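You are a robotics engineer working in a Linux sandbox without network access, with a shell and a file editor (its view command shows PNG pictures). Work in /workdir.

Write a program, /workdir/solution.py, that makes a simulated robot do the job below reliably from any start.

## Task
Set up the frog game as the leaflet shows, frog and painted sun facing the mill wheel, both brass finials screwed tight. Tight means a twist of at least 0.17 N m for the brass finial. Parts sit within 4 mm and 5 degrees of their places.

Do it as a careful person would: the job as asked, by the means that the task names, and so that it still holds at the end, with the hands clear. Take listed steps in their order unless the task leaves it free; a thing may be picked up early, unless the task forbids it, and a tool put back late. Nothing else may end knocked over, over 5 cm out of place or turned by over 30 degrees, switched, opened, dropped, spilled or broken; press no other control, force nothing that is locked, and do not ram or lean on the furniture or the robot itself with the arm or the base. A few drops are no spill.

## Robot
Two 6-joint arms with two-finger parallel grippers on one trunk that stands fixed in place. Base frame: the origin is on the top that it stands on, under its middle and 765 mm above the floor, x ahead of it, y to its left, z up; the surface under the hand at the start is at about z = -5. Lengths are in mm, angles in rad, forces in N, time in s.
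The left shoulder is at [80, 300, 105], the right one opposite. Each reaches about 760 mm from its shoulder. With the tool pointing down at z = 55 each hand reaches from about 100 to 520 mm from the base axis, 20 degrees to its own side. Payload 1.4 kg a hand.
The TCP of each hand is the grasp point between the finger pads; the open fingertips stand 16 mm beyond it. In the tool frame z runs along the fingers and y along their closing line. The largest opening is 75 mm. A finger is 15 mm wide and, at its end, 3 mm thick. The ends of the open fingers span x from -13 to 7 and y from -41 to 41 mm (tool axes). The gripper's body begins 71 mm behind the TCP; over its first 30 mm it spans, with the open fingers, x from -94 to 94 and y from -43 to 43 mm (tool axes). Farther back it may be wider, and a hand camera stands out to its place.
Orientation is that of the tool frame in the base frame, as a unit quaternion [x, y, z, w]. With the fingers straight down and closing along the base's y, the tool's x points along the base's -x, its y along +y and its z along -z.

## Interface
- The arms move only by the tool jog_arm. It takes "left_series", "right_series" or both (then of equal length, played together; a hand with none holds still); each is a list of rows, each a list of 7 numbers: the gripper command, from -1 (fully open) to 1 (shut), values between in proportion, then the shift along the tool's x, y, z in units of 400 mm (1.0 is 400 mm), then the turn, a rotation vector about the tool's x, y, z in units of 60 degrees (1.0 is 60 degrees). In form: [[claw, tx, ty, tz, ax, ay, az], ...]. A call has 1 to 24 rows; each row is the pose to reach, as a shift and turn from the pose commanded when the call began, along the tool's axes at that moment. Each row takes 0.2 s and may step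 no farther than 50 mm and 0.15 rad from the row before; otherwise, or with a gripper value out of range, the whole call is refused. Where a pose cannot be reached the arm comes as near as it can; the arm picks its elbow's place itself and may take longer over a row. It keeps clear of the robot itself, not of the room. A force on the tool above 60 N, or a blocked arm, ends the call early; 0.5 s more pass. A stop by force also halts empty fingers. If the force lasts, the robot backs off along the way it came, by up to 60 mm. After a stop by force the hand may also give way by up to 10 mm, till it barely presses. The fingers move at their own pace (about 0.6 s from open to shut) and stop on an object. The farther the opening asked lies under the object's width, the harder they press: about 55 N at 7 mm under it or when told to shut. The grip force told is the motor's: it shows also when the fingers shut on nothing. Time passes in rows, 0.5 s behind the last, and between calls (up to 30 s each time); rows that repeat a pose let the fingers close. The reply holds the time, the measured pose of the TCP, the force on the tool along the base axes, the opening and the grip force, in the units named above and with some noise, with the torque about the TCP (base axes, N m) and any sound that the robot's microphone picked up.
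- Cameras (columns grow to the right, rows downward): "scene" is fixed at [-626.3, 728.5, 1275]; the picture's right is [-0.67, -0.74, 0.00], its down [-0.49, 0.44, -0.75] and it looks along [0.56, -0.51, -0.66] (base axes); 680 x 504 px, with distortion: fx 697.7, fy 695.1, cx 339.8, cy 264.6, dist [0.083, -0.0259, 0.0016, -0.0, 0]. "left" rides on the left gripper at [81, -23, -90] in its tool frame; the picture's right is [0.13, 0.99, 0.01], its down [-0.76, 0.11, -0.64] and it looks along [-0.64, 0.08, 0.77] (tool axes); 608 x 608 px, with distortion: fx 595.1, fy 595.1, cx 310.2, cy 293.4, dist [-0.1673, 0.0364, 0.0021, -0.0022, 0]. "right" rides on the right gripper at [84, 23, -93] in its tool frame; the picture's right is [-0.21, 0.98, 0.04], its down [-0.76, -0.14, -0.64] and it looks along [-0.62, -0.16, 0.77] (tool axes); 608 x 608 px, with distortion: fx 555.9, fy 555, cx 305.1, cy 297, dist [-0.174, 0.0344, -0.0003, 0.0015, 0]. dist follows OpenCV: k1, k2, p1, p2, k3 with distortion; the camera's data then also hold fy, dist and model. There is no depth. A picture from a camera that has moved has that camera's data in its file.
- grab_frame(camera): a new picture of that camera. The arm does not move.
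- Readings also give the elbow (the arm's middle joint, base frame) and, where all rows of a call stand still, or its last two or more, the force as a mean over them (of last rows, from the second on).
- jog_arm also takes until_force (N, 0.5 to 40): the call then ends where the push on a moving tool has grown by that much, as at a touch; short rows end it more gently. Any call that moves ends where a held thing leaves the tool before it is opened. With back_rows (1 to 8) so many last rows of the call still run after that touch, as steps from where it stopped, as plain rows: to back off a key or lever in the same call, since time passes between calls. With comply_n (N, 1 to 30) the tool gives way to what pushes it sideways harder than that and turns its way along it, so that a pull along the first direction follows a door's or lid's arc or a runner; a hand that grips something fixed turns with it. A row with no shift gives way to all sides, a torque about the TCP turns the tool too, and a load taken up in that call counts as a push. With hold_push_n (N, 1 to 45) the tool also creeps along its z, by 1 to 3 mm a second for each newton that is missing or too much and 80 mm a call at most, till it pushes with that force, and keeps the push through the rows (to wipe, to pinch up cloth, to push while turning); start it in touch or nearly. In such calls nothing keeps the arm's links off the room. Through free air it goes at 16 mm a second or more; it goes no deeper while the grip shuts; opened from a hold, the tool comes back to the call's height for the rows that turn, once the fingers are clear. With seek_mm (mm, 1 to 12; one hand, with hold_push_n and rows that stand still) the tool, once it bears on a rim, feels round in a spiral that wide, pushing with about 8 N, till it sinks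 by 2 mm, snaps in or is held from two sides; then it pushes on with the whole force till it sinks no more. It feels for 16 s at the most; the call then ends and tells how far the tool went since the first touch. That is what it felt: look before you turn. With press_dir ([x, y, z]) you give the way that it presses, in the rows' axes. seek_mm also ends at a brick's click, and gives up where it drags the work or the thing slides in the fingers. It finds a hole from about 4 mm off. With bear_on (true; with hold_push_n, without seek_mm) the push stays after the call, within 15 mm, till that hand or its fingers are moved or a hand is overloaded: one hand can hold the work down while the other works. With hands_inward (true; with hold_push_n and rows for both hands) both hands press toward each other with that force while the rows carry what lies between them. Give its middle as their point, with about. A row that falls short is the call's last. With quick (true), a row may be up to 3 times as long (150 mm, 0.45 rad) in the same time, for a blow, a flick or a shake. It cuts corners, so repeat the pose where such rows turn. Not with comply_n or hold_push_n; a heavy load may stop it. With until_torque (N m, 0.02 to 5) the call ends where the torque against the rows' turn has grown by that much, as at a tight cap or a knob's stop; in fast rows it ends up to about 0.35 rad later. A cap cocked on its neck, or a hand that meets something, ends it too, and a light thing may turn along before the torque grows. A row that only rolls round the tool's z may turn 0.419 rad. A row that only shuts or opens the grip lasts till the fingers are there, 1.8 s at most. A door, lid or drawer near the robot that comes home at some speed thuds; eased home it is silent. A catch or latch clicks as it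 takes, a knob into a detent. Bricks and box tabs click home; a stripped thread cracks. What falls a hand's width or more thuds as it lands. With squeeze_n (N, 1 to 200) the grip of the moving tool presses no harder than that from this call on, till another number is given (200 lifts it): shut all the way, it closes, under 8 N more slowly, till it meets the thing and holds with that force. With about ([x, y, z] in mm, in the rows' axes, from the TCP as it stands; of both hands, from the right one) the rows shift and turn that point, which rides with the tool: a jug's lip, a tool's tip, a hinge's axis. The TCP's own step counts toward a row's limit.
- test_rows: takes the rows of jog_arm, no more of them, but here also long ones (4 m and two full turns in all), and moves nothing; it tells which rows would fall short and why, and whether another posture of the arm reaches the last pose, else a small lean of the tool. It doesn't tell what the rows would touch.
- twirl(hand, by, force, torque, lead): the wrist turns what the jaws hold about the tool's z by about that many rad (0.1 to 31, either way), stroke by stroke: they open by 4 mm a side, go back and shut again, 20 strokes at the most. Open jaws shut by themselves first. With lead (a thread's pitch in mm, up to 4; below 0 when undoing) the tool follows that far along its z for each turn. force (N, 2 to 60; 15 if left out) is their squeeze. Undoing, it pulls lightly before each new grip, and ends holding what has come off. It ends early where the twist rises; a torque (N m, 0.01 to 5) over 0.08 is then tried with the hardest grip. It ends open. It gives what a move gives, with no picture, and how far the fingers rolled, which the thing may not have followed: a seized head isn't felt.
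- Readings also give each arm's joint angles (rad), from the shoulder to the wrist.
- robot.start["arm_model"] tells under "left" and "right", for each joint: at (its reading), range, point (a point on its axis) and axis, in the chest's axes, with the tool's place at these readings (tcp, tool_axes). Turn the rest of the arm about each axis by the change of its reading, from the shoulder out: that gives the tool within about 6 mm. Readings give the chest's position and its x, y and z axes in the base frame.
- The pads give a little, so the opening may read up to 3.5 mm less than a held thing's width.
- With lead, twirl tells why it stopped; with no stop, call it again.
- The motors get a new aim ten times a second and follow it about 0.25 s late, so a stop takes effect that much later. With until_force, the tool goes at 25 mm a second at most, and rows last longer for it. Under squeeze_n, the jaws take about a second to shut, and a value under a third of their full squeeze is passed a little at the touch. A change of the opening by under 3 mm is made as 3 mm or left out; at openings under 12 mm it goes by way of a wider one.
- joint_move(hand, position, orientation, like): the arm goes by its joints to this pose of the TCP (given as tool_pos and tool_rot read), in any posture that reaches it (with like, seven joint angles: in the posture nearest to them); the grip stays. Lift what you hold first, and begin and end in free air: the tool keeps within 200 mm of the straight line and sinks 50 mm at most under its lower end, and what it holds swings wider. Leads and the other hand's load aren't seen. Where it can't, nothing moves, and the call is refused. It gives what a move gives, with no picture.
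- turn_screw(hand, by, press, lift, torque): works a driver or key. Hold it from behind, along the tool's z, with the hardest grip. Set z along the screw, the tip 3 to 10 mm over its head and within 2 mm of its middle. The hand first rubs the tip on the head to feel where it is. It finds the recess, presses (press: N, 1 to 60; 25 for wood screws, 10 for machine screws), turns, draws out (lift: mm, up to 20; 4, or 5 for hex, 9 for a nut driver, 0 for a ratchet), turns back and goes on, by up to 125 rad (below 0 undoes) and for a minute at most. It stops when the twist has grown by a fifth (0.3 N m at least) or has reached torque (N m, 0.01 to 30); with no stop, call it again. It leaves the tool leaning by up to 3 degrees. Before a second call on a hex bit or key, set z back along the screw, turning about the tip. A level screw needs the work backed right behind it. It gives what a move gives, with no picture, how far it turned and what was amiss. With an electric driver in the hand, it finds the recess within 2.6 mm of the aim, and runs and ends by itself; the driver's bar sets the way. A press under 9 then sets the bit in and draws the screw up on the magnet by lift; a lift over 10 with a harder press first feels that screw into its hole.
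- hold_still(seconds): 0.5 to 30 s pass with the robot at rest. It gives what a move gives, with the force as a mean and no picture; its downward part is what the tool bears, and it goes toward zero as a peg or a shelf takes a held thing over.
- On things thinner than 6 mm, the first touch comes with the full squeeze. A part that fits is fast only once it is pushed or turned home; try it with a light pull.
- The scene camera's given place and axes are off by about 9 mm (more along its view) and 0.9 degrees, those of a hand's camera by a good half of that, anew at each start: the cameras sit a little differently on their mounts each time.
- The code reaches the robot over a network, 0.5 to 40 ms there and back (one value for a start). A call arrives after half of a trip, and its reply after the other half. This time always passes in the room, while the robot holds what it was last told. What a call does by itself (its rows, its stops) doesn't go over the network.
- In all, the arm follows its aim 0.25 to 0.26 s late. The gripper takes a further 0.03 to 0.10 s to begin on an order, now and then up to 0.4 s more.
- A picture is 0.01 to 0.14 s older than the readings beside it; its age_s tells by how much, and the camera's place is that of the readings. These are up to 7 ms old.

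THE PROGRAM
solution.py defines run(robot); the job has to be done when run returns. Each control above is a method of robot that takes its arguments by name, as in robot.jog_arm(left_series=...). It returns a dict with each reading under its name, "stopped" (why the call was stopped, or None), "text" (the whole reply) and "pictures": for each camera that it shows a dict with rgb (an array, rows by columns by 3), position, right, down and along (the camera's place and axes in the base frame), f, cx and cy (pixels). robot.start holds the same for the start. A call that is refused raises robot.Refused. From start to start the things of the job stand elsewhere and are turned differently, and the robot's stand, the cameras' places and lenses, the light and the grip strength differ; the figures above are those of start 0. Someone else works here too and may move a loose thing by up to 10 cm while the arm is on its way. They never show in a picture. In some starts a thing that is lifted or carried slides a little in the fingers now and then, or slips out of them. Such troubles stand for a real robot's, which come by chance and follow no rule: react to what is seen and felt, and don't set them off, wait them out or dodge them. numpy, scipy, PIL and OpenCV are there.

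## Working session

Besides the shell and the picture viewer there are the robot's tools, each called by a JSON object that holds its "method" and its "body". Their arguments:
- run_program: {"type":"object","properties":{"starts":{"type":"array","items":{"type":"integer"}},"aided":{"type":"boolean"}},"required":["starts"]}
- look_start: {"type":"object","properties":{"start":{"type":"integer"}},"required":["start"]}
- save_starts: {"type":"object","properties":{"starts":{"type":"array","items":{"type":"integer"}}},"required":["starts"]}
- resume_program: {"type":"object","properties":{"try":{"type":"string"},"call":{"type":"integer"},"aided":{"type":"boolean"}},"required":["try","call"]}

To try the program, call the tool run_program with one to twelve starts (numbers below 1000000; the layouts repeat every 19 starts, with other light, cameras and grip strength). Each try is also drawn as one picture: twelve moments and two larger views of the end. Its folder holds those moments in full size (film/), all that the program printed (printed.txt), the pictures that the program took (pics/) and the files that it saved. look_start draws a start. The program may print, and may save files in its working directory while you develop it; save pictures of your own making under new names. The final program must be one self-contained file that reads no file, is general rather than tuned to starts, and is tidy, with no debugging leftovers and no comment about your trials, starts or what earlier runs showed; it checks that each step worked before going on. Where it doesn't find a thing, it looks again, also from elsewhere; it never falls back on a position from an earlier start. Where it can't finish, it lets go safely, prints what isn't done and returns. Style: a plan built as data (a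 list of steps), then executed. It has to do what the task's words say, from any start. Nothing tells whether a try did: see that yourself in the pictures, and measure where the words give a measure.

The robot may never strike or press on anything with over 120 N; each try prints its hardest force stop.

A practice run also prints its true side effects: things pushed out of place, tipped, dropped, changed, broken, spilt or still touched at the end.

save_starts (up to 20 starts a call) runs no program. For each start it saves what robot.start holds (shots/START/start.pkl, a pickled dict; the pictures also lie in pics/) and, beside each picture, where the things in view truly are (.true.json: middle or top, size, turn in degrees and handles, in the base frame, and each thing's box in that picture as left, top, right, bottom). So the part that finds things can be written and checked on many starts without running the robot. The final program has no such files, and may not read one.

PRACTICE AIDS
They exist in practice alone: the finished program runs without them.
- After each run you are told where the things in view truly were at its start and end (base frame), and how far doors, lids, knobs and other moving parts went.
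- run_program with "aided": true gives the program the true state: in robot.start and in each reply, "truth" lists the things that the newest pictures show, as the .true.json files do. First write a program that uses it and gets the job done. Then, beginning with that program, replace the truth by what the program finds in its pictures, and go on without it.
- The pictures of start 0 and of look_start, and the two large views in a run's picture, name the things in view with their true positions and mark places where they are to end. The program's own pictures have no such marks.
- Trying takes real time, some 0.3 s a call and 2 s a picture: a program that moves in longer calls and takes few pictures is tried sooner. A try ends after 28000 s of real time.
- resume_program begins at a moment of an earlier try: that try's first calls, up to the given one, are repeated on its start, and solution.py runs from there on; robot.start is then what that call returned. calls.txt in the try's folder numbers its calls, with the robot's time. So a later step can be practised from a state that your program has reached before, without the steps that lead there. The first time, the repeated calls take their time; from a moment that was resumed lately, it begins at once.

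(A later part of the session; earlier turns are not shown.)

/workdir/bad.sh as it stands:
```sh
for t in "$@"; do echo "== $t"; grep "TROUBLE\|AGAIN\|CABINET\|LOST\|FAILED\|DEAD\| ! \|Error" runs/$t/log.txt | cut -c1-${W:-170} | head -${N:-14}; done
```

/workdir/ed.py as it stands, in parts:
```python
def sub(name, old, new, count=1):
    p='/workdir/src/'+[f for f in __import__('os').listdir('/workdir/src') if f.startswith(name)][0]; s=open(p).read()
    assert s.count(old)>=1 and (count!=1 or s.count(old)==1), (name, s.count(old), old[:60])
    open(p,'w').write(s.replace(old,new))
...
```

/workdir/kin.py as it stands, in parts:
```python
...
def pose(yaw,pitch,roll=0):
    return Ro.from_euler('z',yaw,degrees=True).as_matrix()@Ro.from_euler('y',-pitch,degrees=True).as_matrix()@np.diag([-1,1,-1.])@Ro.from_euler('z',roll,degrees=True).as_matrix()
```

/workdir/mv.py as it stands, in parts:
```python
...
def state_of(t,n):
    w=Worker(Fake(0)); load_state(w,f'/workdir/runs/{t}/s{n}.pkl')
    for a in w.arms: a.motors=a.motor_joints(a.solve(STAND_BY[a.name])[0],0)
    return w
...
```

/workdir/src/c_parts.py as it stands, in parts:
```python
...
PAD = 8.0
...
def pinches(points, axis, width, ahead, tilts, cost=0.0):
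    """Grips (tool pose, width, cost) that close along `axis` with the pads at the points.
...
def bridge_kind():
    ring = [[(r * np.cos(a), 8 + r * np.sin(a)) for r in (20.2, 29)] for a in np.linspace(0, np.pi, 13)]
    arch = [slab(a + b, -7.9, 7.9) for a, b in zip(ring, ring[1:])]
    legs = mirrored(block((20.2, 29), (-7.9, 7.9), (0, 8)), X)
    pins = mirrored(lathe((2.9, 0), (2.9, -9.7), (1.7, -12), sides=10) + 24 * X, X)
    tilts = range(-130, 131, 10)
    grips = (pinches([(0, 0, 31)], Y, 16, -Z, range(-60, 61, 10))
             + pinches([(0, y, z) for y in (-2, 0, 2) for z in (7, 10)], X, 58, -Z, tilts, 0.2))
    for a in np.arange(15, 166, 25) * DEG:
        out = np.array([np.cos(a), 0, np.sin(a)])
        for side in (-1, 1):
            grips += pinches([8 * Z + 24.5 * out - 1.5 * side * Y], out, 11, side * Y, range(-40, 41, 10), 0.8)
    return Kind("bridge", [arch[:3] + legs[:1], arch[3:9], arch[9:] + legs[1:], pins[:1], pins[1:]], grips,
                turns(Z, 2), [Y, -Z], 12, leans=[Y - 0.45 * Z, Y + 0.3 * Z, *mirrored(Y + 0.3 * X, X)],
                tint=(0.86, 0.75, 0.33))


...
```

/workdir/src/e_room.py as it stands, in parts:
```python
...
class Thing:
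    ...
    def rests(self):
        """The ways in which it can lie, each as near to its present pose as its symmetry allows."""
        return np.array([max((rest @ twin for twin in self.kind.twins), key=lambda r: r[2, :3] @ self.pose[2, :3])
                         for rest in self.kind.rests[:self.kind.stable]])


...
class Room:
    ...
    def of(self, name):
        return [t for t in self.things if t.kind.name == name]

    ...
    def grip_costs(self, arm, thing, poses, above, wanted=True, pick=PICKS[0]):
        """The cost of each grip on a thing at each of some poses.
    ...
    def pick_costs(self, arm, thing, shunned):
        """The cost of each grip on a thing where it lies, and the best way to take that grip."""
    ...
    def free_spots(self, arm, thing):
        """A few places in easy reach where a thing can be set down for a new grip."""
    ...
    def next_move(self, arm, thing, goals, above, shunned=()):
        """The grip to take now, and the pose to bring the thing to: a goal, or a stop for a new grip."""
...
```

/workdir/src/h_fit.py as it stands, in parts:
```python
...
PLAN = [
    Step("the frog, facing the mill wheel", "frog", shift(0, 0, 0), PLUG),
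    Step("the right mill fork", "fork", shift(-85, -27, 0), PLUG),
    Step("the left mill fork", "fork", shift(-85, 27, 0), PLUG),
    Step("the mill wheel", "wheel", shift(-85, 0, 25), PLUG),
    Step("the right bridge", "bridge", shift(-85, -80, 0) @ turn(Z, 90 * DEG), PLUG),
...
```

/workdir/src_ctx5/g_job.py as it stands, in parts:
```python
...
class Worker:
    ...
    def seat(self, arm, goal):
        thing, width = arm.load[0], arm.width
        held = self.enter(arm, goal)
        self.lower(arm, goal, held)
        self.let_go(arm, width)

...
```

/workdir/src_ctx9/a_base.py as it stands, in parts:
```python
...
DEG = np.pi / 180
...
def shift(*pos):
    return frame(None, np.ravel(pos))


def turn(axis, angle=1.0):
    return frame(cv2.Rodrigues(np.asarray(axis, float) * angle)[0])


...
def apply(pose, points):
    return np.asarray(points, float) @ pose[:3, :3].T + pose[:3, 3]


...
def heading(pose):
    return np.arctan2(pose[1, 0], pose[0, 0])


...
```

```bash
cd /workdir; cat > t68.py <<'E'
from mv import *
for t,n in (('050_start61',529),('050_start71',486)):
    w=state_of(t,n); room=w.room; R=w.right; cab=w.cabinet.pose
    print(t,'cab',cab[:3,3],heading(cab)/DEG,'base',R.base,'offset',R.offset/DEG)
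    for k in (4,5):
      st=PLAN[k]
      for th in room.of('bridge'):
        K=th.kind; goals=np.array([cab@st.seat@tw for tw in K.twins])
        now,picks=room.pick_costs(R,th,[])
        last=room.grip_costs(R,th,goals,[K.rise])
        print(k,th.middle,'now',np.isfinite(now).sum(),'last',np.isfinite(last).sum(),last.min(), np.unique(K.widths[np.isfinite(last).any(0)]), np.linalg.norm((goals[0][:3,3]-R.base)[:2]))
        try: m=room.next_move(R,th,goals,[K.rise]); print('  ',m.goal,m.cost,m.width)
        except Trouble as e: print('  ',e)
      print(' free',np.array(room.free_spots(R,th)).round())
E
python3 t68.py; cat src/d_arm.py
```

```text
050_start61 cab [ 389.76 -313.96   61.66] -6.575675350414778 base [  60. -300.  105.] offset [ 1.61 -0.02 -0.11 -3.55 -0.01 -0.42]
4 [  74.03 -635.89   22.81] now 127 last 94 0.41897410436796506 [16 58] 250.55147856163265
   0 0.7442458910262932 16
4 [ 292.57 -591.45   16.18] now 61 last 94 0.41897410436796506 [16 58] 250.55147856163265
   no grip brings the bridge to its place
 free [[  62. -538.   -0.]
 [ 365. -533.    8.]
 [  90. -118.   -0.]
 [ 203. -192.   -0.]
 [ 296.  -82.    7.]
 [ 183.   -8.    7.]
 [  76.  105.   -0.]
 [ 191. -291.   -0.]
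 [ 199. -393.   -0.]
 [ 501.  -45.   -0.]
 [ 373. -634.    8.]
 [ 575. -275.   -0.]
 [ 513.   54.   -0.]
 [ 411.   46.    7.]
 [ 564. -374.   -0.]
 [ 553. -474.   -0.]
 [ 541. -573.   -0.]
 [ 530. -672.   -0.]]
5 [  74.03 -635.89   22.81] now 127 last 112 0.30861965883971754 [16 58] 265.37414229723925
   1 0.6643929980536094 16
5 [ 292.57 -591.45   16.18] now 61 last 112 0.30861965883971754 [16 58] 265.37414229723925
   None 4.799388301189761 11
 free [[  62. -538.   -0.]
 [ 365. -533.    8.]
 [  90. -118.   -0.]
 [ 203. -192.   -0.]
 [ 296.  -82.    7.]
 [ 183.   -8.    7.]
 [  76.  105.   -0.]
 [ 191. -291.   -0.]
 [ 199. -393.   -0.]
 [ 501.  -45.   -0.]
 [ 373. -634.    8.]
 [ 575. -275.   -0.]
 [ 513.   54.   -0.]
 [ 411.   46.    7.]
 [ 564. -374.   -0.]
 [ 553. -474.   -0.]
 [ 541. -573.   -0.]
 [ 530. -672.   -0.]]
050_start71 cab [ 363.92 -345.43   61.98] -11.127380744489827 base [  60. -300.  105.] offset [ 1.29  0.17 -0.43 -1.47 -0.3  -1.51]
4 [ 161.86 -710.64   16.35] now 95 last 96 0.3683634240769928 [16 58] 231.55689915157677
   no grip brings the bridge to its place
4 [  29.59 -672.67   13.81] now 93 last 96 0.3683634240769928 [16 58] 231.55689915157677
   no grip brings the bridge to its place
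 free [[ 124.  -13.   -0.]
 [ 104. -111.   -0.]
 [ 143.   85.   -0.]
 [ 318. -581.    8.]
 [ 324. -134.    8.]
 [ 222.  -32.    8.]
 [  49.  124.   -0.]
 [ 187. -209.   -0.]
 [ 187. -311.   -0.]
 [ 457.  -78.    8.]
 [ 552. -321.   -0.]
 [ 533. -419.   -0.]
 [ 514. -518.   -0.]
 [ 494. -616.   -0.]
 [ 475. -714.   -0.]]
5 [ 161.86 -710.64   16.35] now 95 last 134 0.2988637157066774 [16 58] 241.0849107698591
   None 4.81845148898253 58
5 [  29.59 -672.67   13.81] now 93 last 134 0.2988637157066774 [16 58] 241.0849107698591
   None 4.820561503975169 11
 free [[ 124.  -13.   -0.]
 [ 104. -111.   -0.]
 [ 143.   85.   -0.]
 [ 318. -581.    8.]
 [ 324. -134.    8.]
 [ 222.  -32.    8.]
 [  49.  124.   -0.]
 [ 187. -209.   -0.]
 [ 187. -311.   -0.]
 [ 457.  -78.    8.]
 [ 552. -321.   -0.]
 [ 533. -419.   -0.]
 [ 514. -518.   -0.]
 [ 494. -616.   -0.]
 [ 475. -714.   -0.]]

# ---------------------------------------------------------------- the arms

UPPER_ARM, FOREARM, WRIST_LINK = 264.06, np.array([-60.0, 0, 245.0]), 74.0
TCP_FROM_WRIST = np.array([44.0, 0, 166.25])
LINK_MASSES = (1.4, 1.0, 0.45, 1.1)
FRICTION_LAG = np.array([0.11, 0.17, 0.14, 0.10, 0.15, 0.19]) * DEG
BACKLASH = np.array([0.1, 0.02, 0.02, 0.01, 0.04, 0.02]) * DEG
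PLAY_TORQUE = np.array([1, 0.5, 0.5, 0.1, 0.05, 0.03])
STIFFNESS = np.array([80, 80, 80, 10, 10, 10]) * 1000.0
WIGGLE = np.outer([1, -0.85, 0.7, -0.6, 0.5, -0.4, 0.3, -0.2, 0.1, 0], [0.45, 0.5, -0.5, -0.5, 0.5, 0.5]) * DEG


class Arm:
    """One arm: its kinematics, the errors of its readings, and its moves.

    Joints are counted alike for both arms: yaw, shoulder, elbow, wrist pitch, wrist yaw, roll.
    `motors` are joint angles as read; `joints` are the true ones.  `load` is the thing in the
    fingers, `held` its pose on the tool and `burden` its weight.
    """

    def __init__(self, robot, name):
        self.robot, self.name = robot, name
        start, used = robot.start, [0, 1, 3, 4, 5, 6]
        model = start["arm_model"][name]
        self.side = 1 if name == "left" else -1
        self.signs = np.array([-self.side, 1, 1, 1, -self.side, -self.side])
        self.zero = np.array([0, 0, 0, 0, np.pi / 2, 0])
        self.range = np.sort((np.array(model["range"])[used] - self.zero[:, None]) * self.signs[:, None])
        self.base = np.array([*model["point"][0][:2], start["chest position"][2]])
        self.stand = shift(self.base)
        self.offset, self.sag, self.play = np.zeros(6), np.zeros(6), np.zeros(6)
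        self.lash, self.droop = np.zeros(6), np.zeros(6)
        self.motors = None
        self.claw = -1.0
        self.load, self.held, self.burden = None, np.eye(4), 0.0
        self.note(start)
        self.commanded = self.read
        self.told_mount = inv(self.read) @ View(start["pictures"][name]).told
        self.mount = self.told_mount
        self.camera_solid = Solid([apply(self.mount, block((-14, 14), (-14, 14), (-26, 2))),
                                   np.vstack([apply(self.mount, block((-4, 4), (-8, 0), [-20])),
                                              block([-10], (-4, 4), (-150, -140))])], 10)

    def links(self, joints):
        """Poses of the shoulder, elbow, wrist pitch joint, wrist and tool."""
        q = np.asarray(joints, float)
        shoulder = self.stand @ spins(2, q[..., 0]) @ shift(20, 0, 0) @ spins(1, q[..., 1])
        elbow = shoulder @ shift(0, 0, UPPER_ARM) @ spins(1, q[..., 2])
        pitch = elbow @ shift(FOREARM) @ spins(1, q[..., 3])
        wrist = pitch @ shift(0, 0, WRIST_LINK) @ spins(0, q[..., 4])
        return shoulder, elbow, pitch, wrist, wrist @ spins(2, q[..., 5]) @ shift(TCP_FROM_WRIST)

    def forward(self, joints):
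        return self.links(joints)[-1]

    def solve(self, poses):
        """Joints for tool poses, and how far (rad) they stay within the limits; below 0 is out of reach."""
        poses = inv(self.stand) @ np.asarray(poses)
        wrist = poses[..., :3, 3] - poses[..., :3, :3] @ TCP_FROM_WRIST
        yaw, radius = np.arctan2(wrist[..., 1], wrist[..., 0]), np.hypot(wrist[..., 0], wrist[..., 1])
        rot = spins(2, -yaw) @ poses
        pitch = np.arctan2(rot[..., 0, 2], rot[..., 2, 2]) % (2 * np.pi)
        out = radius - 20 - WRIST_LINK * np.sin(pitch)
        up = wrist[..., 2] - WRIST_LINK * np.cos(pitch)
        fore = np.linalg.norm(FOREARM)
        cos = (out ** 2 + up ** 2 - UPPER_ARM ** 2 - fore ** 2) / (2 * UPPER_ARM * fore)
        bend = np.arccos(np.clip(cos, -1, 1))
        shoulder = np.arctan2(out, up) - np.arctan2(fore * np.sin(bend), UPPER_ARM + fore * np.cos(bend))
        elbow = bend + np.arctan2(-FOREARM[0], FOREARM[2])
        joints = np.stack([yaw, shoulder, elbow, pitch - shoulder - elbow, -np.arcsin(np.clip(rot[..., 1, 2], -1, 1)),
                           np.arctan2(rot[..., 1, 0], rot[..., 1, 1])], -1)
        motors = joints - self.offset
        room = np.minimum(motors - self.range[:, 0], self.range[:, 1] - motors).min(-1)
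        return joints, np.min([room, np.where(cos < 1, bend - 0.2, 0.8 - cos), (radius - 60) / 300], 0)

    def least_turn(self, tool, point, axis):
        """The least angle by which a tool pose must be turned about an axis through a point to come within reach."""
        angles = np.arange(56) * DEG
        return angles[self.solve([about(point, turn(axis, a)) @ tool for a in angles])[1].clip(None, 0.05).argmax()]

    def motors_at(self, reading):
        return self.solve(self.stand @ shift(-self.base) @ reading)[0]

    def reading_at(self, motors):
        return shift(self.base) @ inv(self.stand) @ self.forward(motors)

    def loads(self, joints):
        """The torque that gravity puts on each joint, in N m."""
        shoulder, elbow, pitch, wrist, tool = self.links(joints)
        p = [f[..., :3, 3] for f in (shoulder, elbow, pitch, wrist, tool)]
        middles = [(p[0] + p[1]) / 2, (p[1] + p[2]) / 2, 0.3 * p[2] + 0.7 * p[3], 0.8 * p[3] + 0.2 * p[4]]
        axes = [shoulder[..., :3, 1]] * 3 + [wrist[..., :3, 0], tool[..., :3, 2]]
        torques = [np.zeros(p[0].shape[:-1])]
        for axis, k in zip(axes, (0, 1, 2, 3, 3)):
            lever = sum(m * (c - p[k]) for m, c in zip(LINK_MASSES[k:], middles[k:]))
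            torques.append((np.cross(lever, -9.81e-3 * Z) * axis).sum(-1))
        return np.stack(torques, -1)

    def errors(self, joints, lash):
        loads = self.loads(joints)
        return self.offset + self.sag * loads + self.play * np.tanh(loads / PLAY_TORQUE) - BACKLASH * lash

    def true_joints(self, motors, lash):
        return motors + self.errors(motors + self.offset, lash)

    def motor_joints(self, joints, lash):
        return joints - self.errors(joints, lash)

    @property
    def joints(self):
        return self.true_joints(self.motors, self.lash)

    @property
    def tool(self):
        return self.forward(self.joints)

    def note(self, reply):
        """Takes in the readings of a reply."""
        self.read = frame(Rotation.from_quat(reply[self.name + "_tool_rot"]).as_matrix(),
                          reply[self.name + "_tool_pos"])
        self.width = reply[self.name + "_width"]
        self.force = np.array(reply[self.name + "_wrist_force"])
        self.torque = np.array(reply[self.name + "_ft_torque"])
        self.moved_to(self.motors_at(self.read))
        if self.load:
            self.load.pose = self.tool @ self.held

    def moved_to(self, motors):
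        if self.motors is not None:
            self.lash = np.clip(self.lash + (motors - self.motors) / (0.12 * DEG), -1, 1)
        self.motors = motors

    def picture(self):
        view = View(self.robot.grab_frame(camera=self.name)["pictures"][self.name], self)
        self.moved_to(self.motors_at(view.told @ inv(self.told_mount)))
        view.joints, view.lash, view.width = self.motors, self.lash, self.width
        view.pose = self.tool @ self.mount
        view.screens = [(gripper_solid(round(self.width)), self.tool, 1.0)]
        return view

    def yielding(self, joints, force):
        """How far the joints' commands must lead for the middle of the load to be pushed with a force."""
        shoulder, elbow, pitch, wrist, tool = self.links(joints)
        point = tool @ self.held @ [*(self.load.kind.solid.middle if self.load else (0, 0, 0)), 1]
        hinges = [(self.stand, 2), (shoulder, 1), (elbow, 1), (pitch, 1), (wrist, 0), (wrist, 2)]
        return np.stack([np.cross(f[..., :3, k], (point - f[..., 3])[..., :3]) @ force for f, k in hinges], -1) / STIFFNESS

    def commands(self, joints, lash, lead, push):
        """The poses to command for true joints, so that the load is borne and pushed with a force."""
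        motors = self.motor_joints(joints, lash) + self.yielding(joints, self.burden * Z + push) + self.droop + lead
        return self.reading_at(np.clip(motors, self.range[:, 0] + 0.004, self.range[:, 1] - 0.004))

    def send(self, poses, **options):
        """Sends commanded poses as rows."""
        poses = in_steps([self.commanded, *poses], 48, 0.145)
        while True:
            rows, origin = [], inv(self.commanded)
            for pose in poses[:20]:
                step = origin @ pose
                if rows and np.linalg.norm(rotvec(step)) > 2.4:
                    break
                rows.append([float(v) for v in (self.claw, *step[:3, 3] / 400, *rotvec(step) / (60 * DEG))])
            try:
                reply = self.robot.jog_arm(**{self.name + "_series": rows}, **options)
            except self.robot.Refused as refusal:
                raise Trouble(f"a move is refused ({refusal})") from refusal
            self.note(reply)
            self.cut_short = bool(reply["stopped"]) or "out of reach" in reply["text"]
            self.commanded = self.read if self.cut_short else poses[len(rows) - 1]
            poses = poses[len(rows):]
            if self.load and self.claw == 1 and (self.width < 2 or "left the tool" in str(reply["stopped"])):
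                raise Lost(self.load, "has slipped out of the fingers")
            if self.cut_short or not poses:
                return

    def follow(self, path, pace=40.0, rest=0, push=0.0):
        """Moves through true joint angles, at most `pace` mm a row, and stands still for `rest` rows."""
        path = np.vstack([self.joints, path])
        dense = np.vstack([np.linspace(a, b, int(np.abs(b - a).max() / (pace / 4000)) + 2)[1:]
                           for a, b in zip(path, path[1:])])
        way = np.clip((dense - np.vstack([np.tile(path[0], (4, 1)), dense])[:len(dense)]) / (0.1 * DEG), -1, 1)
        aims, poses = self.commands(dense, way, FRICTION_LAG * way, push), [self.commanded]
        for aim, following in zip(aims, aims[1:]):
            far, angle = gap(poses[-1], following)
            if far > pace or angle > pace / 300:
                poses.append(aim)
        self.send(poses[1:] + [aims[-1]] * (1 + rest))

    def glide(self, tools, pace=12.0, rest=0, push=0.0):
        """Moves the tool in straight lines through poses."""
        joints, room = self.solve(in_steps([self.tool, *tools], 6, 0.04))
        if room.min() < -0.1:
            raise Trouble(f"a place is out of the {self.name} arm's reach")
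        self.follow(joints, pace, rest, push)

    def shake(self, goal, size=1.0, push=0.0):
        """Goes to a pose close by with a fading wiggle, which works the joints through their friction."""
        self.send(self.commands(self.solve(goal)[0], 0, size * WIGGLE, push))

    def weigh(self):
        """Learns the load's weight from how far it draws the joints from their commands."""
        self.shake(self.tool)
        per_newton = self.yielding(self.joints, Z)
        self.burden = max(0, (self.motors_at(self.commanded) - self.motors) @ per_newton / (per_newton @ per_newton))

    def trim(self, goal, point, gains):
        """Shifts later commands by shares of what a point on the tool misses at `goal`.  Gives the miss."""
        miss, askew = apply(goal, point) - apply(self.tool, point), rotvec(goal @ inv(self.tool))
        askew *= max(0, 1 - 0.3 * DEG / (np.linalg.norm(askew) + 1e-9)) * gains[0]
        better = shift(miss * gains) @ about(apply(goal, point), turn(askew)) @ goal
        self.droop = np.clip(self.droop + self.solve(better)[0] - self.solve(goal)[0], -0.1, 0.1)
        return miss

    def settle(self, goal, point=(0, 0, 0), within=0.5, tries=4):
        """Brings a point on the tool to rest where `goal` puts it."""
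        for _ in range(tries):
            self.shake(goal)
            miss = self.trim(goal, point, np.full(3, 0.7))
            if np.linalg.norm(miss * [1, 1, 0.4]) < within:
                break

    def relax(self):
        """Takes the command back to where the tool is, so that it pushes on nothing."""
        self.droop, self.burden = np.zeros(6), 0.0
        self.send([self.read])

    def set_width(self, width):
        self.claw = float(np.clip(1 - 2 * width / OPEN_WIDTH, -1, 1))

    def grip(self, width, **options):
        self.set_width(width)
        self.send([self.commanded], **options)


def sight_fingers(arm, views):
    """Finds where the camera sits against the fingers, which stay sharp in a mean of pictures."""
    mean = copy.copy(views[0])
    mean.rgb, mean.screens = np.mean([v.rgb for v in views], 0, np.float32), []
    vars(mean).pop("grain", None)
    mean.pose = mount = arm.told_mount
    rot, spread = mount[:3, :3], np.diag([7, 7, 7, 0.4 * DEG, 0.4 * DEG, 0.4 * DEG])
    doubt = np.block([[rot, np.cross(mount[:3, 3], rot.T).T], [np.zeros((3, 3)), rot]]) @ spread
    fit = max((fit_solid([mean], gripper_solid(round(mean.width)), np.eye(4), doubt, (), (30, 20, 12, 8, 5, 3, 2, 2),
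                         0.01, shift(rot @ off)) for off in block(range(-18, 19, 6), range(-18, 19, 6), (-11, 0, 11))),
              key=lambda f: f.score)
    trace('fingers', arm.name, fit.score, fit.pose[:3, 3], rotvec(fit.pose) / DEG)
    arm.finger_mount, arm.mount_doubt = mount, spread
    if fit.score > 0.35:
        arm.finger_mount = inv(fit.pose) @ mount
        arm.mount_doubt = spread @ np.linalg.cholesky(4 * np.linalg.inv(fit.info) + np.diag([0.003] * 3 + [0.1] * 3))
    arm.mount = arm.finger_mount


def calibrate(arms, views, cabinet):
    """Fits the arms' errors and the cabinet's pose to the views that show it.  Gives how far each misses it."""
    usual = np.array([np.zeros(6), [0, 0.03, 0.06, 0.2, 0.5, 0.1], [0, 0.25, 0.1, 0.11, 0.11, 0.04]]) * DEG
    doubt = np.array([[0.7, 0.5, 0.5, 4, 4, 4], [0, 0.015, 0.06, 0.12, 0.3, 0.3], [0, 0.07, 0, 0.07, 0.04, 0.03]]) * DEG
    chest, showing = np.mean([arm.base for arm in arms], 0), [view for view in views if view.on_cabinet is not None]

    def adopt(v):
        for arm, w in zip(arms, v[6:].reshape(len(arms), 27)):
            arm.offset, arm.sag, arm.play = usual + doubt * w[:18].reshape(3, 6)
            arm.stand = about(chest, turn([0.2 * v[4], 1.5 * v[5], 0], DEG)) @ shift(arm.base + w[18:21])
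            arm.mount = arm.finger_mount @ twist(arm.mount_doubt @ w[21:])
        return shift(cabinet.pose[:3, 3] + 100 * v[:3]) @ turn(Z, heading(cabinet.pose) + v[3])

    def misses(v):
        placed, out = adopt(v), [v]
        for arm in arms:
            own = [(view.joints, view.lash, inv(view.on_cabinet)) for view in showing if view.arm is arm]
            if own:
                motors, lash, seen = (np.array(column) for column in zip(*own))
                miss = inv(placed) @ arm.forward(arm.true_joints(motors, lash)) @ arm.mount @ seen
                miss = np.c_[miss[:, :3, 3] / 0.5, rotvec(miss) / (0.1 * DEG)]
                out.append((miss / (1 + (miss ** 2).mean(1, keepdims=True) / 4) ** 0.4).ravel())
        return np.concatenate(out)

    cabinet.pose = adopt(least_squares(misses, np.zeros(6 + 27 * len(arms)), max_nfev=60).x)
    for view in views:
        tool = view.arm.forward(view.arm.true_joints(view.joints, view.lash))
        view.pose, view.screens[0] = tool @ view.arm.mount, (view.screens[0][0], tool, 1.0)
    return np.array([gap(view.pose @ inv(view.on_cabinet), cabinet.pose)[0] for view in showing])
```

```bash
cd /workdir; cat > t69.py <<'E'
from mv import *
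def desc(K,ok):
    out={}
    for g,wd in zip(K.grips[ok],K.widths[ok]):
        z=g[:3,2]; p=apply(g,PAD*Z)
        if wd==58: out.setdefault((58,tuple(p.round().astype(int)),int(g[0,1])),[]).append(int(round(np.arctan2(z[1],-z[2])/DEG)))
    return out
for t,n in (('050_start61',529),('050_start71',486)):
    w=state_of(t,n); room=w.room; R=w.right; cab=w.cabinet.pose
    th=room.of('bridge')[-1]; K=th.kind
    print([ (b.pose[2,:3]).round(2) for b in room.of('bridge')])
    for k in (4,5):
        st=PLAN[k]; last=room.grip_costs(R,th,cab@st.seat,[K.rise])[0]
        print(k,{a:(min(b),max(b)) for a,b in desc(K,np.isfinite(last)).items() if a[1][1]==0})
    for spot in room.free_spots(R,th)[:10]:
        S=np.array([shift(spot)@turn(Z,y*DEG)@K.rests[0] for y in range(0,360,20)])
        c=room.grip_costs(R,th,S,[20]).min(0)
        D=desc(K,np.isfinite(c))
        print(spot.round(),int(np.linalg.norm((spot-R.base)[:2])),sorted(set(abs(x) for b in D.values() for x in b))[:3])
print(R.range.T)
E
python3 t69.py | sed 's/np.int64//g'
```

```text
[array([-0.  , -0.01,  1.  ]), array([-0., -1., -0.])]
4 {(58, ((0), (0), (7)), 1): (-40, 10), (58, ((0), (0), (10)), 1): (-40, 0)}
5 {(58, ((0), (0), (7)), 1): (-60, 10), (58, ((0), (0), (10)), 1): (-60, 0)}
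[  62. -538.   -0.] 237 [50, 60, 70]
[ 365. -533.    8.] 383 [50, 60, 70]
[  90. -118.   -0.] 184 [50, 60, 70]
[ 203. -192.   -0.] 178 [50, 60, 70]
[296. -82.   7.] 321 []
[183.  -8.   7.] 316 [80]
[ 76. 105.  -0.] 405 [80, 100]
[ 191. -291.   -0.] 131 [60, 70, 80]
[ 199. -393.   -0.] 167 [50, 60, 70]
[501. -45.  -0.] 509 [60, 70, 80]
[array([ 0.  , -1.  , -0.02]), array([-0.21, -0.98, -0.07])]
4 {(58, ((0), (0), (7)), 1): (-40, 10), (58, ((0), (0), (10)), 1): (-40, 10)}
5 {(58, ((0), (0), (7)), 1): (-70, 10), (58, ((0), (0), (10)), 1): (-70, 10)}
[124. -13.  -0.] 294 [50, 70, 80]
[ 104. -111.   -0.] 194 [50, 60, 70]
[143.  85.  -0.] 394 [50, 60, 70]
[ 318. -581.    8.] 381 [50, 60, 70]
[ 324. -134.    8.] 312 []
[222. -32.   8.] 312 [50, 60, 70]
[ 49. 124.  -0.] 424 [60, 70, 110]
[ 187. -209.   -0.] 156 [50, 60, 70]
[ 187. -311.   -0.] 127 [60, 70, 80]
[457. -78.   8.] 454 [100]
[[-2.58 -1.54  0.03 -1.54 -1.54 -2.06]
 [ 3.02  2.06  3.05  1.54  1.54  2.06]]
```

```bash
cd /workdir; cat ed.py; python3 - <<'E'
from ed import *
sub('c_', "    tilts = range(-130, 131, 10)\n    grips = (pinches([(0, 0, 31)]", "    tilts = [-46, -43, 43, 46, *range(-130, 131, 10)]\n    grips = (pinches([(0, 0, 31)]")
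E
python3 t69.py | sed 's/np.int64//g' | head -26; python3 t68.py | grep -v "^ \[\| free"
```

```text
def sub(name, old, new, count=1):
    p='/workdir/src/'+[f for f in __import__('os').listdir('/workdir/src') if f.startswith(name)][0]; s=open(p).read()
    assert s.count(old)>=1 and (count!=1 or s.count(old)==1), (name, s.count(old), old[:60])
    open(p,'w').write(s.replace(old,new))
def redef(name, start, new, end=None):
    """replace from the line starting with `start` up to the next def/class/comment-rule at the same or lesser indent"""
    import re,os
    p='/workdir/src/'+[f for f in os.listdir('/workdir/src') if f.startswith(name)][0]; s=open(p).read()
    assert s.count('\n'+start)==1,(name,start,s.count('\n'+start))
    i=s.index('\n'+start)+1; ind=len(start)-len(start.lstrip())
    m=re.compile(r'\n\n+ {0,%d}\S'%ind).search(s,i)
    j=m.start() if m else len(s.rstrip('\n'))
    open(p,'w').write(s[:i]+new.strip('\n')+s[j:])
[array([-0.  , -0.01,  1.  ]), array([-0., -1., -0.])]
4 {(58, ((0), (0), (7)), 1): (-46, 10), (58, ((0), (0), (10)), 1): (-46, 0)}
5 {(58, ((0), (0), (7)), 1): (-60, 10), (58, ((0), (0), (10)), 1): (-60, 0)}
[  62. -538.   -0.] 237 [50, 60, 70]
[ 365. -533.    8.] 383 [50, 60, 70]
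[  90. -118.   -0.] 184 [50, 60, 70]
[ 203. -192.   -0.] 178 [50, 60, 70]
[296. -82.   7.] 321 []
[183.  -8.   7.] 316 [80]
[ 76. 105.  -0.] 405 [80, 100]
[ 191. -291.   -0.] 131 [60, 70, 80]
[ 199. -393.   -0.] 167 [50, 60, 70]
[501. -45.  -0.] 509 [60, 70, 80]
[array([ 0.  , -1.  , -0.02]), array([-0.21, -0.98, -0.07])]
4 {(58, ((0), (0), (7)), 1): (-43, 10), (58, ((0), (0), (10)), 1): (-43, 10)}
5 {(58, ((0), (0), (7)), 1): (-70, 10), (58, ((0), (0), (10)), 1): (-70, 10)}
[124. -13.  -0.] 294 [50, 70, 80]
[ 104. -111.   -0.] 194 [46, 50, 60]
[143.  85.  -0.] 394 [46, 50, 60]
[ 318. -581.    8.] 381 [46, 50, 60]
[ 324. -134.    8.] 312 []
[222. -32.   8.] 312 [43, 46, 50]
[ 49. 124.  -0.] 424 [60, 70, 110]
[ 187. -209.   -0.] 156 [46, 50, 60]
[ 187. -311.   -0.] 127 [60, 70, 80]
[457. -78.   8.] 454 [100]
050_start61 cab [ 389.76 -313.96   61.66] -6.575675350414778 base [  60. -300.  105.] offset [ 1.61 -0.02 -0.11 -3.55 -0.01 -0.42]
4 [  74.03 -635.89   22.81] now 140 last 114 0.41897410436796506 [16 58] 250.55147856163265
   0 0.7442458910262932 16
4 [ 292.57 -591.45   16.18] now 61 last 114 0.41897410436796506 [16 58] 250.55147856163265
   no grip brings the bridge to its place
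5 [  74.03 -635.89   22.81] now 140 last 136 0.30861965883971754 [16 58] 265.37414229723925
   1 0.6643929980536094 16
5 [ 292.57 -591.45   16.18] now 61 last 136 0.30861965883971754 [16 58] 265.37414229723925
   None 4.799388301189761 11
050_start71 cab [ 363.92 -345.43   61.98] -11.127380744489827 base [  60. -300.  105.] offset [ 1.29  0.17 -0.43 -1.47 -0.3  -1.51]
4 [ 161.86 -710.64   16.35] now 98 last 108 0.3683634240769928 [16 58] 231.55689915157677
   no grip brings the bridge to its place
4 [  29.59 -672.67   13.81] now 93 last 108 0.3683634240769928 [16 58] 231.55689915157677
   no grip brings the bridge to its place
5 [ 161.86 -710.64   16.35] now 98 last 158 0.2988637157066774 [16 58] 241.0849107698591
   None 4.81845148898253 58
5 [  29.59 -672.67   13.81] now 93 last 158 0.2988637157066774 [16 58] 241.0849107698591
   None 4.820561503975169 11
```

```bash
cd /workdir; python3 - <<'E'
from ed import *
sub('c_', "    tilts = [-46, -43, 43, 46, *range(-130, 131, 10)]\n    grips = (pinches([(0, 0, 31)]", "    tilts = range(-130, 131, 10)\n    grips = (pinches([(0, 0, 31)]")
E
cat src/f_find.py
```

```text
# ---------------------------------------------------------------- finding things

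BEARERS = ("cabinet", "board", "rack")
PARTS = {"panel": 1, "fence": 2, "post": 2, "wheel": 1, "frog": 1, "bridge": 2, "finial": 2, "fork": 2}
BEHIND_BOARD = block((170, 210, 250), (-240, -200, -160), [0])


def spread(mm, degrees):
    return np.diag(np.r_[np.broadcast_to(mm, 3), np.broadcast_to(degrees, 3) * DEG])


def spread_about(axes, doubt):
    """A doubt that holds along and about `axes`, which is a pose in the thing's own frame."""
    rot = axes[:3, :3]
    return np.block([[rot, np.cross(axes[:3, 3], rot.T).T], [np.zeros((3, 3)), rot]]) @ doubt


def lying_doubt(kind, pose, mm, degrees):
    """A doubt along the room's axes, about the middle of a thing."""
    return spread_about(inv(pose) @ shift(apply(pose, kind.solid.middle)), spread(mm, degrees))


def ways_to_lie(kind, yaws=None):
    """Poses on the ground at the origin, turned in steps that move the outline by a few mm."""
    poses = []
    for rest in kind.rests:
        reach = np.linalg.norm(apply(rest, kind.solid.corners)[:, :2], axis=1).max()
        alike = sum((rest @ twin @ inv(rest))[2, 2] > 0.999 for twin in kind.twins)
        low, high = yaws or (0, 2 * np.pi / alike)
        poses += [turn(Z, yaw) @ rest for yaw in np.linspace(low, high, int((high - low) * reach / 8) + 2)[:-1]]
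    return np.array(poses)


def overlap(one, other):
    """How deep two things would lie in each other."""
    return -min(b.kind.solid.distance(apply(inv(b.pose) @ a.pose, a.kind.core)).min()
                for a, b in ((one, other), (other, one)))


def likeness(colours, kind):
    """1 for colours that are those of a kind, down to 0 for those far from it."""
    red, green, blue = np.moveaxis(colours + 0.01, -1, 0)
    return np.clip(2 - np.hypot(green / red - kind.tint[0], blue / red - kind.tint[1]) / kind.tint[2], 0, 1)


def colours_at(views, points, screens):
    """The colours of the points, wherever they show."""
    colours = [np.zeros((0, 3))]
    for view in views:
        uv = view.project(points)
        shown = view.inside(uv)
        for solid, pose, _ in [*screens, *view.screens]:
            shown &= ~solid.hides(apply(inv(pose), points), apply(inv(pose), view.pose[:3, 3]), 1.5)
        colours.append(sample(view.image, uv)[shown])
    return np.vstack(colours)


def judged(fit, kind, views, screens):
    """A fit with its score marked down where the outline leaves a doubt and the colour is not that of the kind."""
    if fit.weight < 0.72:
        colours = colours_at(views, apply(fit.pose, kind.core), screens)
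        fit.score *= 0.5 + 0.5 * likeness(np.median(colours, 0), kind) if len(colours) else 0.5
    return fit


def sun_side(views, pose, screens):
    """Above 0 if the sun is painted on the +y face of a panel at this pose, below 0 if on the other."""
    votes = 0
    for view in views:
        side = unit(apply(inv(pose), view.pose[:3, 3]) - SUN)[1]
        disc = SUN + block(range(-16, 17, 4), [3 * np.sign(side)], range(-12, 21, 4))
        colours = colours_at([view], apply(pose, disc), screens)
        votes += side * np.where(colours[:, 2] < 0.3 * colours[:, 0], 1, -1).sum()
    return votes


class Finder:
    """Finds things by their outlines in a set of views."""

    SCALE = 3

    def __init__(self, room, views):
        self.room, self.views = room, views
        self.clear = [view.open_map()[::self.SCALE, ::self.SCALE].copy() for view in views]
        self.unknown = [clear.copy() for clear in self.clear]
        self.maps = [view.edge_maps(self.SCALE, view.open_map()) for view in views]
        for thing in room.things:
            self.strike_out(thing)

    def strike_out(self, thing):
        """Takes the edges that a known thing accounts for out of the maps."""
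        solid = thing.kind.solid
        for view, maps, unknown in zip(self.views, self.maps, self.unknown):
            _, uv, normal, _ = shown_edges(view, solid, thing.pose, ())
            u, v = np.rint(uv.T / self.SCALE + MAP_BORDER).astype(int)
            for slant, down, right in itertools.product((-1, 0, 1), range(-2, 3), range(-2, 3)):
                cells = (slants(normal) + slant) % SLANTS, v + down, u + right
                maps[cells] = maps[cells].clip(None, 0)
            if len(uv) and thing.kind.name not in BEARERS:
                unknown *= view.open_map([(solid, thing.pose, 0.0)])[::self.SCALE, ::self.SCALE]
                maps[:] = maps * np.pad(unknown, MAP_BORDER)

    def shares(self, spots, radius):
        """For each view and spot, how well the ground round the spot shows."""
        around = radius * 0.5 * block((-1, 0, 1), (-1, 0, 1), (0,)) + 15 * Z
        return np.array([sample(clear, view.project(spots[:, None] + around) / self.SCALE, cv2.BORDER_CONSTANT).mean(1)
                         * self.room.bare(view.pose[:3, 3], spots + 25 * Z)
                         * np.minimum(1, (300 + 2 * radius) / np.linalg.norm(view.pose[:3, 3] - spots, axis=1))
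                         for view, clear in zip(self.views, self.clear)])

    def tinted(self, kind):
        """For each view, a map of what is not yet known and has the colour of a kind."""
        return [cv2.GaussianBlur(likeness(view.image[::self.SCALE, ::self.SCALE], kind) ** 3 * unknown, (0, 0), 2)
                for view, unknown in zip(self.views, self.unknown)]

    def busy(self, kind, spots):
        """The spots, first those where most views show edges in a kind's colour that nothing accounts for."""
        shares, inner = self.shares(spots, 30.0), slice(MAP_BORDER, -MAP_BORDER)
        edges = [sample(cv2.GaussianBlur(maps[:, inner, inner].max(0).clip(0) * (tinted + 0.03), (0, 0), 8),
                        view.project(spots[None] + 15 * Z) / self.SCALE)[0]
                 for view, maps, tinted in zip(self.views, self.maps, self.tinted(kind))]
        return spots[np.argsort(-(shares * np.sqrt(edges)).sum(0) / (shares.sum(0) + 0.7))]

    def search(self, kind, spots, poses, count):
        """The likeliest of the poses, each tried all over the tiles round some spots."""
        ticks, tinted, found = np.arange(-TILE / 2, TILE / 2, 2.5), self.tinted(kind), []
        core = kind.core[::len(kind.core) // 5 + 1] @ np.swapaxes(poses[:, :3, :3], 1, 2) + poses[:, None, :3, 3]
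        tiles = []
        for places in spots[:, None] + block(ticks, ticks, (0,)):
            if kind.name in PARTS:
                places[:, 2] = self.room.level(places)
            high = places[:, 2] > self.room.table + 30
            tiles += [tile for tile in (places[high], places[~high]) if len(tile)]
        middles = np.array([tile.mean(0) for tile in tiles])
        for tile, middle, share in zip(tiles, middles, self.shares(middles, kind.solid.radius).T):
            best, total = [k for k in np.argsort(-share)[:5] if share[k] > 0.2], np.zeros((len(poses), len(tile)))
            for k in best:
                view = self.views[k]
                uv = view.project(middle + core)[:, :, None] + (view.project(tile) - view.project(middle))
                total += sweep(view, self.maps[k], self.SCALE, kind.solid, shift(middle) @ poses, tile - middle)
                total += 0.2 * sample(tinted[k], uv / self.SCALE).mean(1)
            found += [(total[k].max() / (len(best) + 1), shift(tile[total[k].argmax()]) @ poses[k])
                      for k in np.argsort(-total.max(1))[:3] if len(best) > 1]
        chosen = []
        for _, pose in sorted(found, key=lambda f: -f[0]):
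            if len(chosen) < count and not any(far < 10 and angle < 0.3 for far, angle in (gap(pose, p) for p in chosen)):
                chosen.append(pose)
        return chosen

    def refine(self, kind, pose, mm, degrees):
        middle = apply(pose, kind.solid.middle)
        share = self.shares(middle[None] - 15 * Z, kind.solid.radius)[:, 0]
        views = [self.views[k] for k in np.argsort(-share)[:7] if share[k] > 0.15]
        screens = self.room.screens(middle)
        fit = fit_solid(views, kind.solid, pose, lying_doubt(kind, pose, mm, degrees), screens, (12, 8, 5, 3, 2, 2), 0.9)
        return judged(fit, kind, views, screens)

    def adopt(self, name, fits, least):
        """Adds the best of the fits that lies in no known thing to the room.  Gives the new thing, or None."""
        for fit in sorted(fits, key=lambda f: -f.weight):
            thing = Thing(KINDS[name], fit.pose)
            others = [t for t in self.room.things if t.kind.name not in BEARERS]
            if fit.weight > least and all(overlap(thing, other) < 2 for other in others):
                trace('found', name, fit.weight, thing.middle)
                if name == "panel" and sun_side(self.views, thing.pose, self.room.screens(thing.middle)) < 0:
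                    thing.pose = thing.pose @ turn(Z, np.pi)
                self.room.things.append(thing)
                self.strike_out(thing)
                return thing
        return None

    def find_part(self, name, spots, least):
        kind = KINDS[name]
        spots, haunts = self.busy(kind, spots)[:160], [t.pose for t in self.room.haunts if t.kind is kind]
        for first in range(0, len(spots), 40):
            poses = self.search(kind, spots[first:first + 40], ways_to_lie(kind), 10)
            thing = self.adopt(name, [self.refine(kind, pose, 3, 6) for pose in poses + haunts], least)
            if thing:
                return thing
        return None

    def find_fixture(self, kind, spots):
        """Finds a thing that stands on the table, about in line with the cabinet."""
        room = self.room
        ahead = heading(room.of("cabinet")[0].pose)
        spots = np.c_[spots[:, :2], np.full(len(spots), room.table)]
        poses = self.search(kind, spots, ways_to_lie(kind, (ahead - 0.45, ahead + 0.45)), 5)
        return self.adopt(kind.name, [self.refine(kind, pose, (6, 6, 1.5), (0.2, 0.3, 2)) for pose in poses], 0.45)

    def find_at(self, name, pose):
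        """Finds a part that stands at about this pose."""
        kind, middle = KINDS[name], apply(pose, KINDS[name].solid.middle)
        views = [self.views[k] for k in np.argsort(-self.shares(middle[None] - 15 * Z, 60.0)[:, 0])[:6]]
        poses = [pose @ about(kind.solid.middle, turn(Z, yaw * DEG)) for yaw in range(-6, 7, 3)]
        doubt = lying_doubt(kind, pose, 3, 2)
        return self.adopt(name, [find_solid(views, kind.solid, poses, 14, doubt, self.room.screens(middle), 0.9)], 0.4)

    def find_rack(self):
        """Finds the rack with the posts, the fences and the panel in it."""
        rack = self.find_fixture(LADEN_RACK, self.open_ground())
        for name, place in RACK_PLACES if rack else ():
            self.find_at(name, rack.pose @ place)

    def open_ground(self):
        """The spots where a board would lie clear of the known ones."""
        spots = self.room.spots()
        for thing in self.room.things:
            if thing.kind.name in BEARERS:
                spots = spots[(np.abs(apply(inv(thing.pose), spots)[:, :2]) > thing.kind.bounds[0, 1, :2] + [130, 95]).any(1)]
        return spots

    def find_fixtures(self):
        """Finds the big things that are not yet known.  Gives whether none is missing."""
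        room = self.room
        if not room.of("board"):
            self.find_fixture(KINDS["board"], self.open_ground())
        if not room.of("rack"):
            self.find_rack()
        if not room.of("leaflet"):
            self.find_fixture(KINDS["leaflet"], apply(room.of("cabinet")[0].pose, BEHIND_BOARD))
        return all(room.of(name) for name in ("board", "rack", "leaflet"))

    def find_parts(self, spots, least):
        """Finds the parts that are not yet known.  Gives whether none is missing."""
        for name, count in PARTS.items():
            while len(self.room.of(name)) < count and self.find_part(name, spots, least):
                pass
        return all(len(self.room.of(name)) == count for name, count in PARTS.items())
```

```bash
cd /workdir; for s in 58 59 60 63 64 65 67 70; do echo "== $s"; sed -n '/## review/,$p' runs/050_start$s/log.txt | grep " sits" | awk '{printf "%s %s %s%s | ", substr($3,1,3),$5,$6,($7=="True"?"":" NO "$8" "$9" "$10" "$11" "$12" "$13)}'; echo; done; N=12 W=150 sh bad.sh 050_start58 050_start59 050_start60 050_start63 050_start64 050_start65 050_start67 050_start70
```

```text
== 58
fro 0.67 1909 | for 0.69 394 | for 0.71 286 | whe 0.60 820 | bri 0.82 550 | bri 0.77 386 | pos 0.90 833 | pos 0.74 668 | pan 0.62 925 | fen 0.82 987 | fen 0.64 992 | fin 0.61 444 | fin 0.53 620 | 
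== 59
fro 0.64 1909 | for 0.68 333 | for 0.66 358 | whe 0.57 818 NO [1.1 0.5 -2.7] [0.7 0.4 0.4] | bri 0.77 531 | bri 0.79 460 | pos 0.62 821 | pos 0.78 616 | pan 0.66 1057 | fen 0.80 1037 | fen 0.79 1066 | fin 0.55 444 | fin 0.58 464 | 
== 60
fro 0.67 1697 | for 0.72 298 | for 0.71 291 | whe 0.62 835 | bri 0.79 323 | bri 0.78 321 | pos 0.70 126 | pos 0.78 440 | pan 0.72 553 | fen 0.82 745 | fen 0.81 748 | fin 0.58 169 | fin 0.67 325 | 
== 63
fro 0.68 1680 | for 0.77 297 | for 0.69 315 | whe 0.66 808 | bri 0.83 472 | bri 0.80 443 | pos 0.72 290 | pos 0.66 103 | pan 0.79 685 | fen 0.85 854 | fen 0.83 484 | fin 0.44 43 | fin 0.59 115 | 
== 64
fro 0.69 1912 | for 0.74 390 | for 0.71 265 | whe 0.69 821 | bri 0.84 611 | bri 0.82 547 | pos 0.86 381 | pos 0.61 153 | pan 0.74 890 | fen 0.85 974 | fen 0.63 555 NO [-0.4 -0.9 -2.4] [1.4 -0.6 -1.1] | fin 0.61 311 | fin 0.66 269 | 
== 65
fro 0.70 1887 | for 0.73 326 | for 0.70 319 | whe 0.67 854 | bri 0.81 494 | bri 0.83 495 | pos 0.76 162 | pos 0.83 358 | pan 0.77 851 | fen 0.82 847 | fen 0.67 738 | fin 0.57 297 | fin 0.58 167 | 
== 67
fro 0.73 1808 | for 0.76 308 | for 0.72 293 | whe 0.68 866 | bri 0.78 273 | bri 0.80 332 | pos 0.84 230 | pos 0.83 348 | pan 0.73 555 | fen 0.84 751 | fen 0.86 607 | fin 0.66 316 | fin 0.63 173 | 
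== 70
fro 0.71 1884 | for 0.76 307 | for 0.75 380 | whe 0.61 842 | bri 0.82 318 | bri 0.83 573 | pos 0.78 362 | pos 0.77 339 | pan 0.66 956 | fen 0.79 771 | fen 0.87 964 | fin 0.61 623 | fin 0.66 308 | 
== 050_start58
181 AGAIN the frog has slid in the fingers
709 ! stopped in row 11 (right hand): the held thing left the tool; the commanded pose is now th []
== 050_start59
737 LOST the fence is not where it was
== 050_start60
639 ! stopped in row 14 (right hand): the held thing left the tool; the commanded pose is now th []
== 050_start63
753 ! stopped in row 12 (right hand): the held thing left the tool; the commanded pose is now th []
== 050_start64
399 ! stopped in row 15 (right hand): the held thing left the tool; the commanded pose is now th []
399 LOST the bridge has slipped out of the fingers
499 ! stopped in row 5 (right hand): the held thing left the tool; the commanded pose is now the []
499 AGAIN the bridge has slipped out of the fingers
499 LOST the bridge has slipped out of the fingers
527 LOST the bridge is not where it was
== 050_start65
326 TROUBLE the wheel has moved
336 TROUBLE the wheel has moved
416 AGAIN the bridge has slid in the fingers
452 AGAIN the bridge finds no way into its seat
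495 AGAIN the bridge finds no way into its seat
535 AGAIN the bridge finds no way into its seat
535 TROUBLE the bridge finds no way into its seat
870 ! None ['heard: thud']
886 LOST the fence is not where it was
1384 AGAIN the finial finds no way into its seat
== 050_start67
369 TROUBLE the fingers missed the bridge
383 TROUBLE the fingers missed the bridge
455 ! None ["right hand out of reach, approached as far as the arm can: row 1 (row 1: the arm would meet the robot's body; short by 9.0 mm and 0.087 r
455 DEAD END right [-0.1 -1.1 2.8 0.4 -0.0 -0.1] [-0.9 -0.2 2.5 0.4 0.6 -1.2]
457 ! None ["right hand out of reach, approached as far as the arm can: row 1 (row 1: the arm would meet the robot's body; short by 37.0 mm and 0.017 
457 DEAD END right [-0.1 -1.1 2.8 0.4 -0.0 -0.1] [-0.9 -0.0 2.2 0.6 0.7 -0.4]
693 ! stopped in row 14 (right hand): the held thing left the tool; the commanded pose is now th []
== 050_start70
650 ! stopped in row 13 (right hand): the held thing left the tool; the commanded pose is now th []
```

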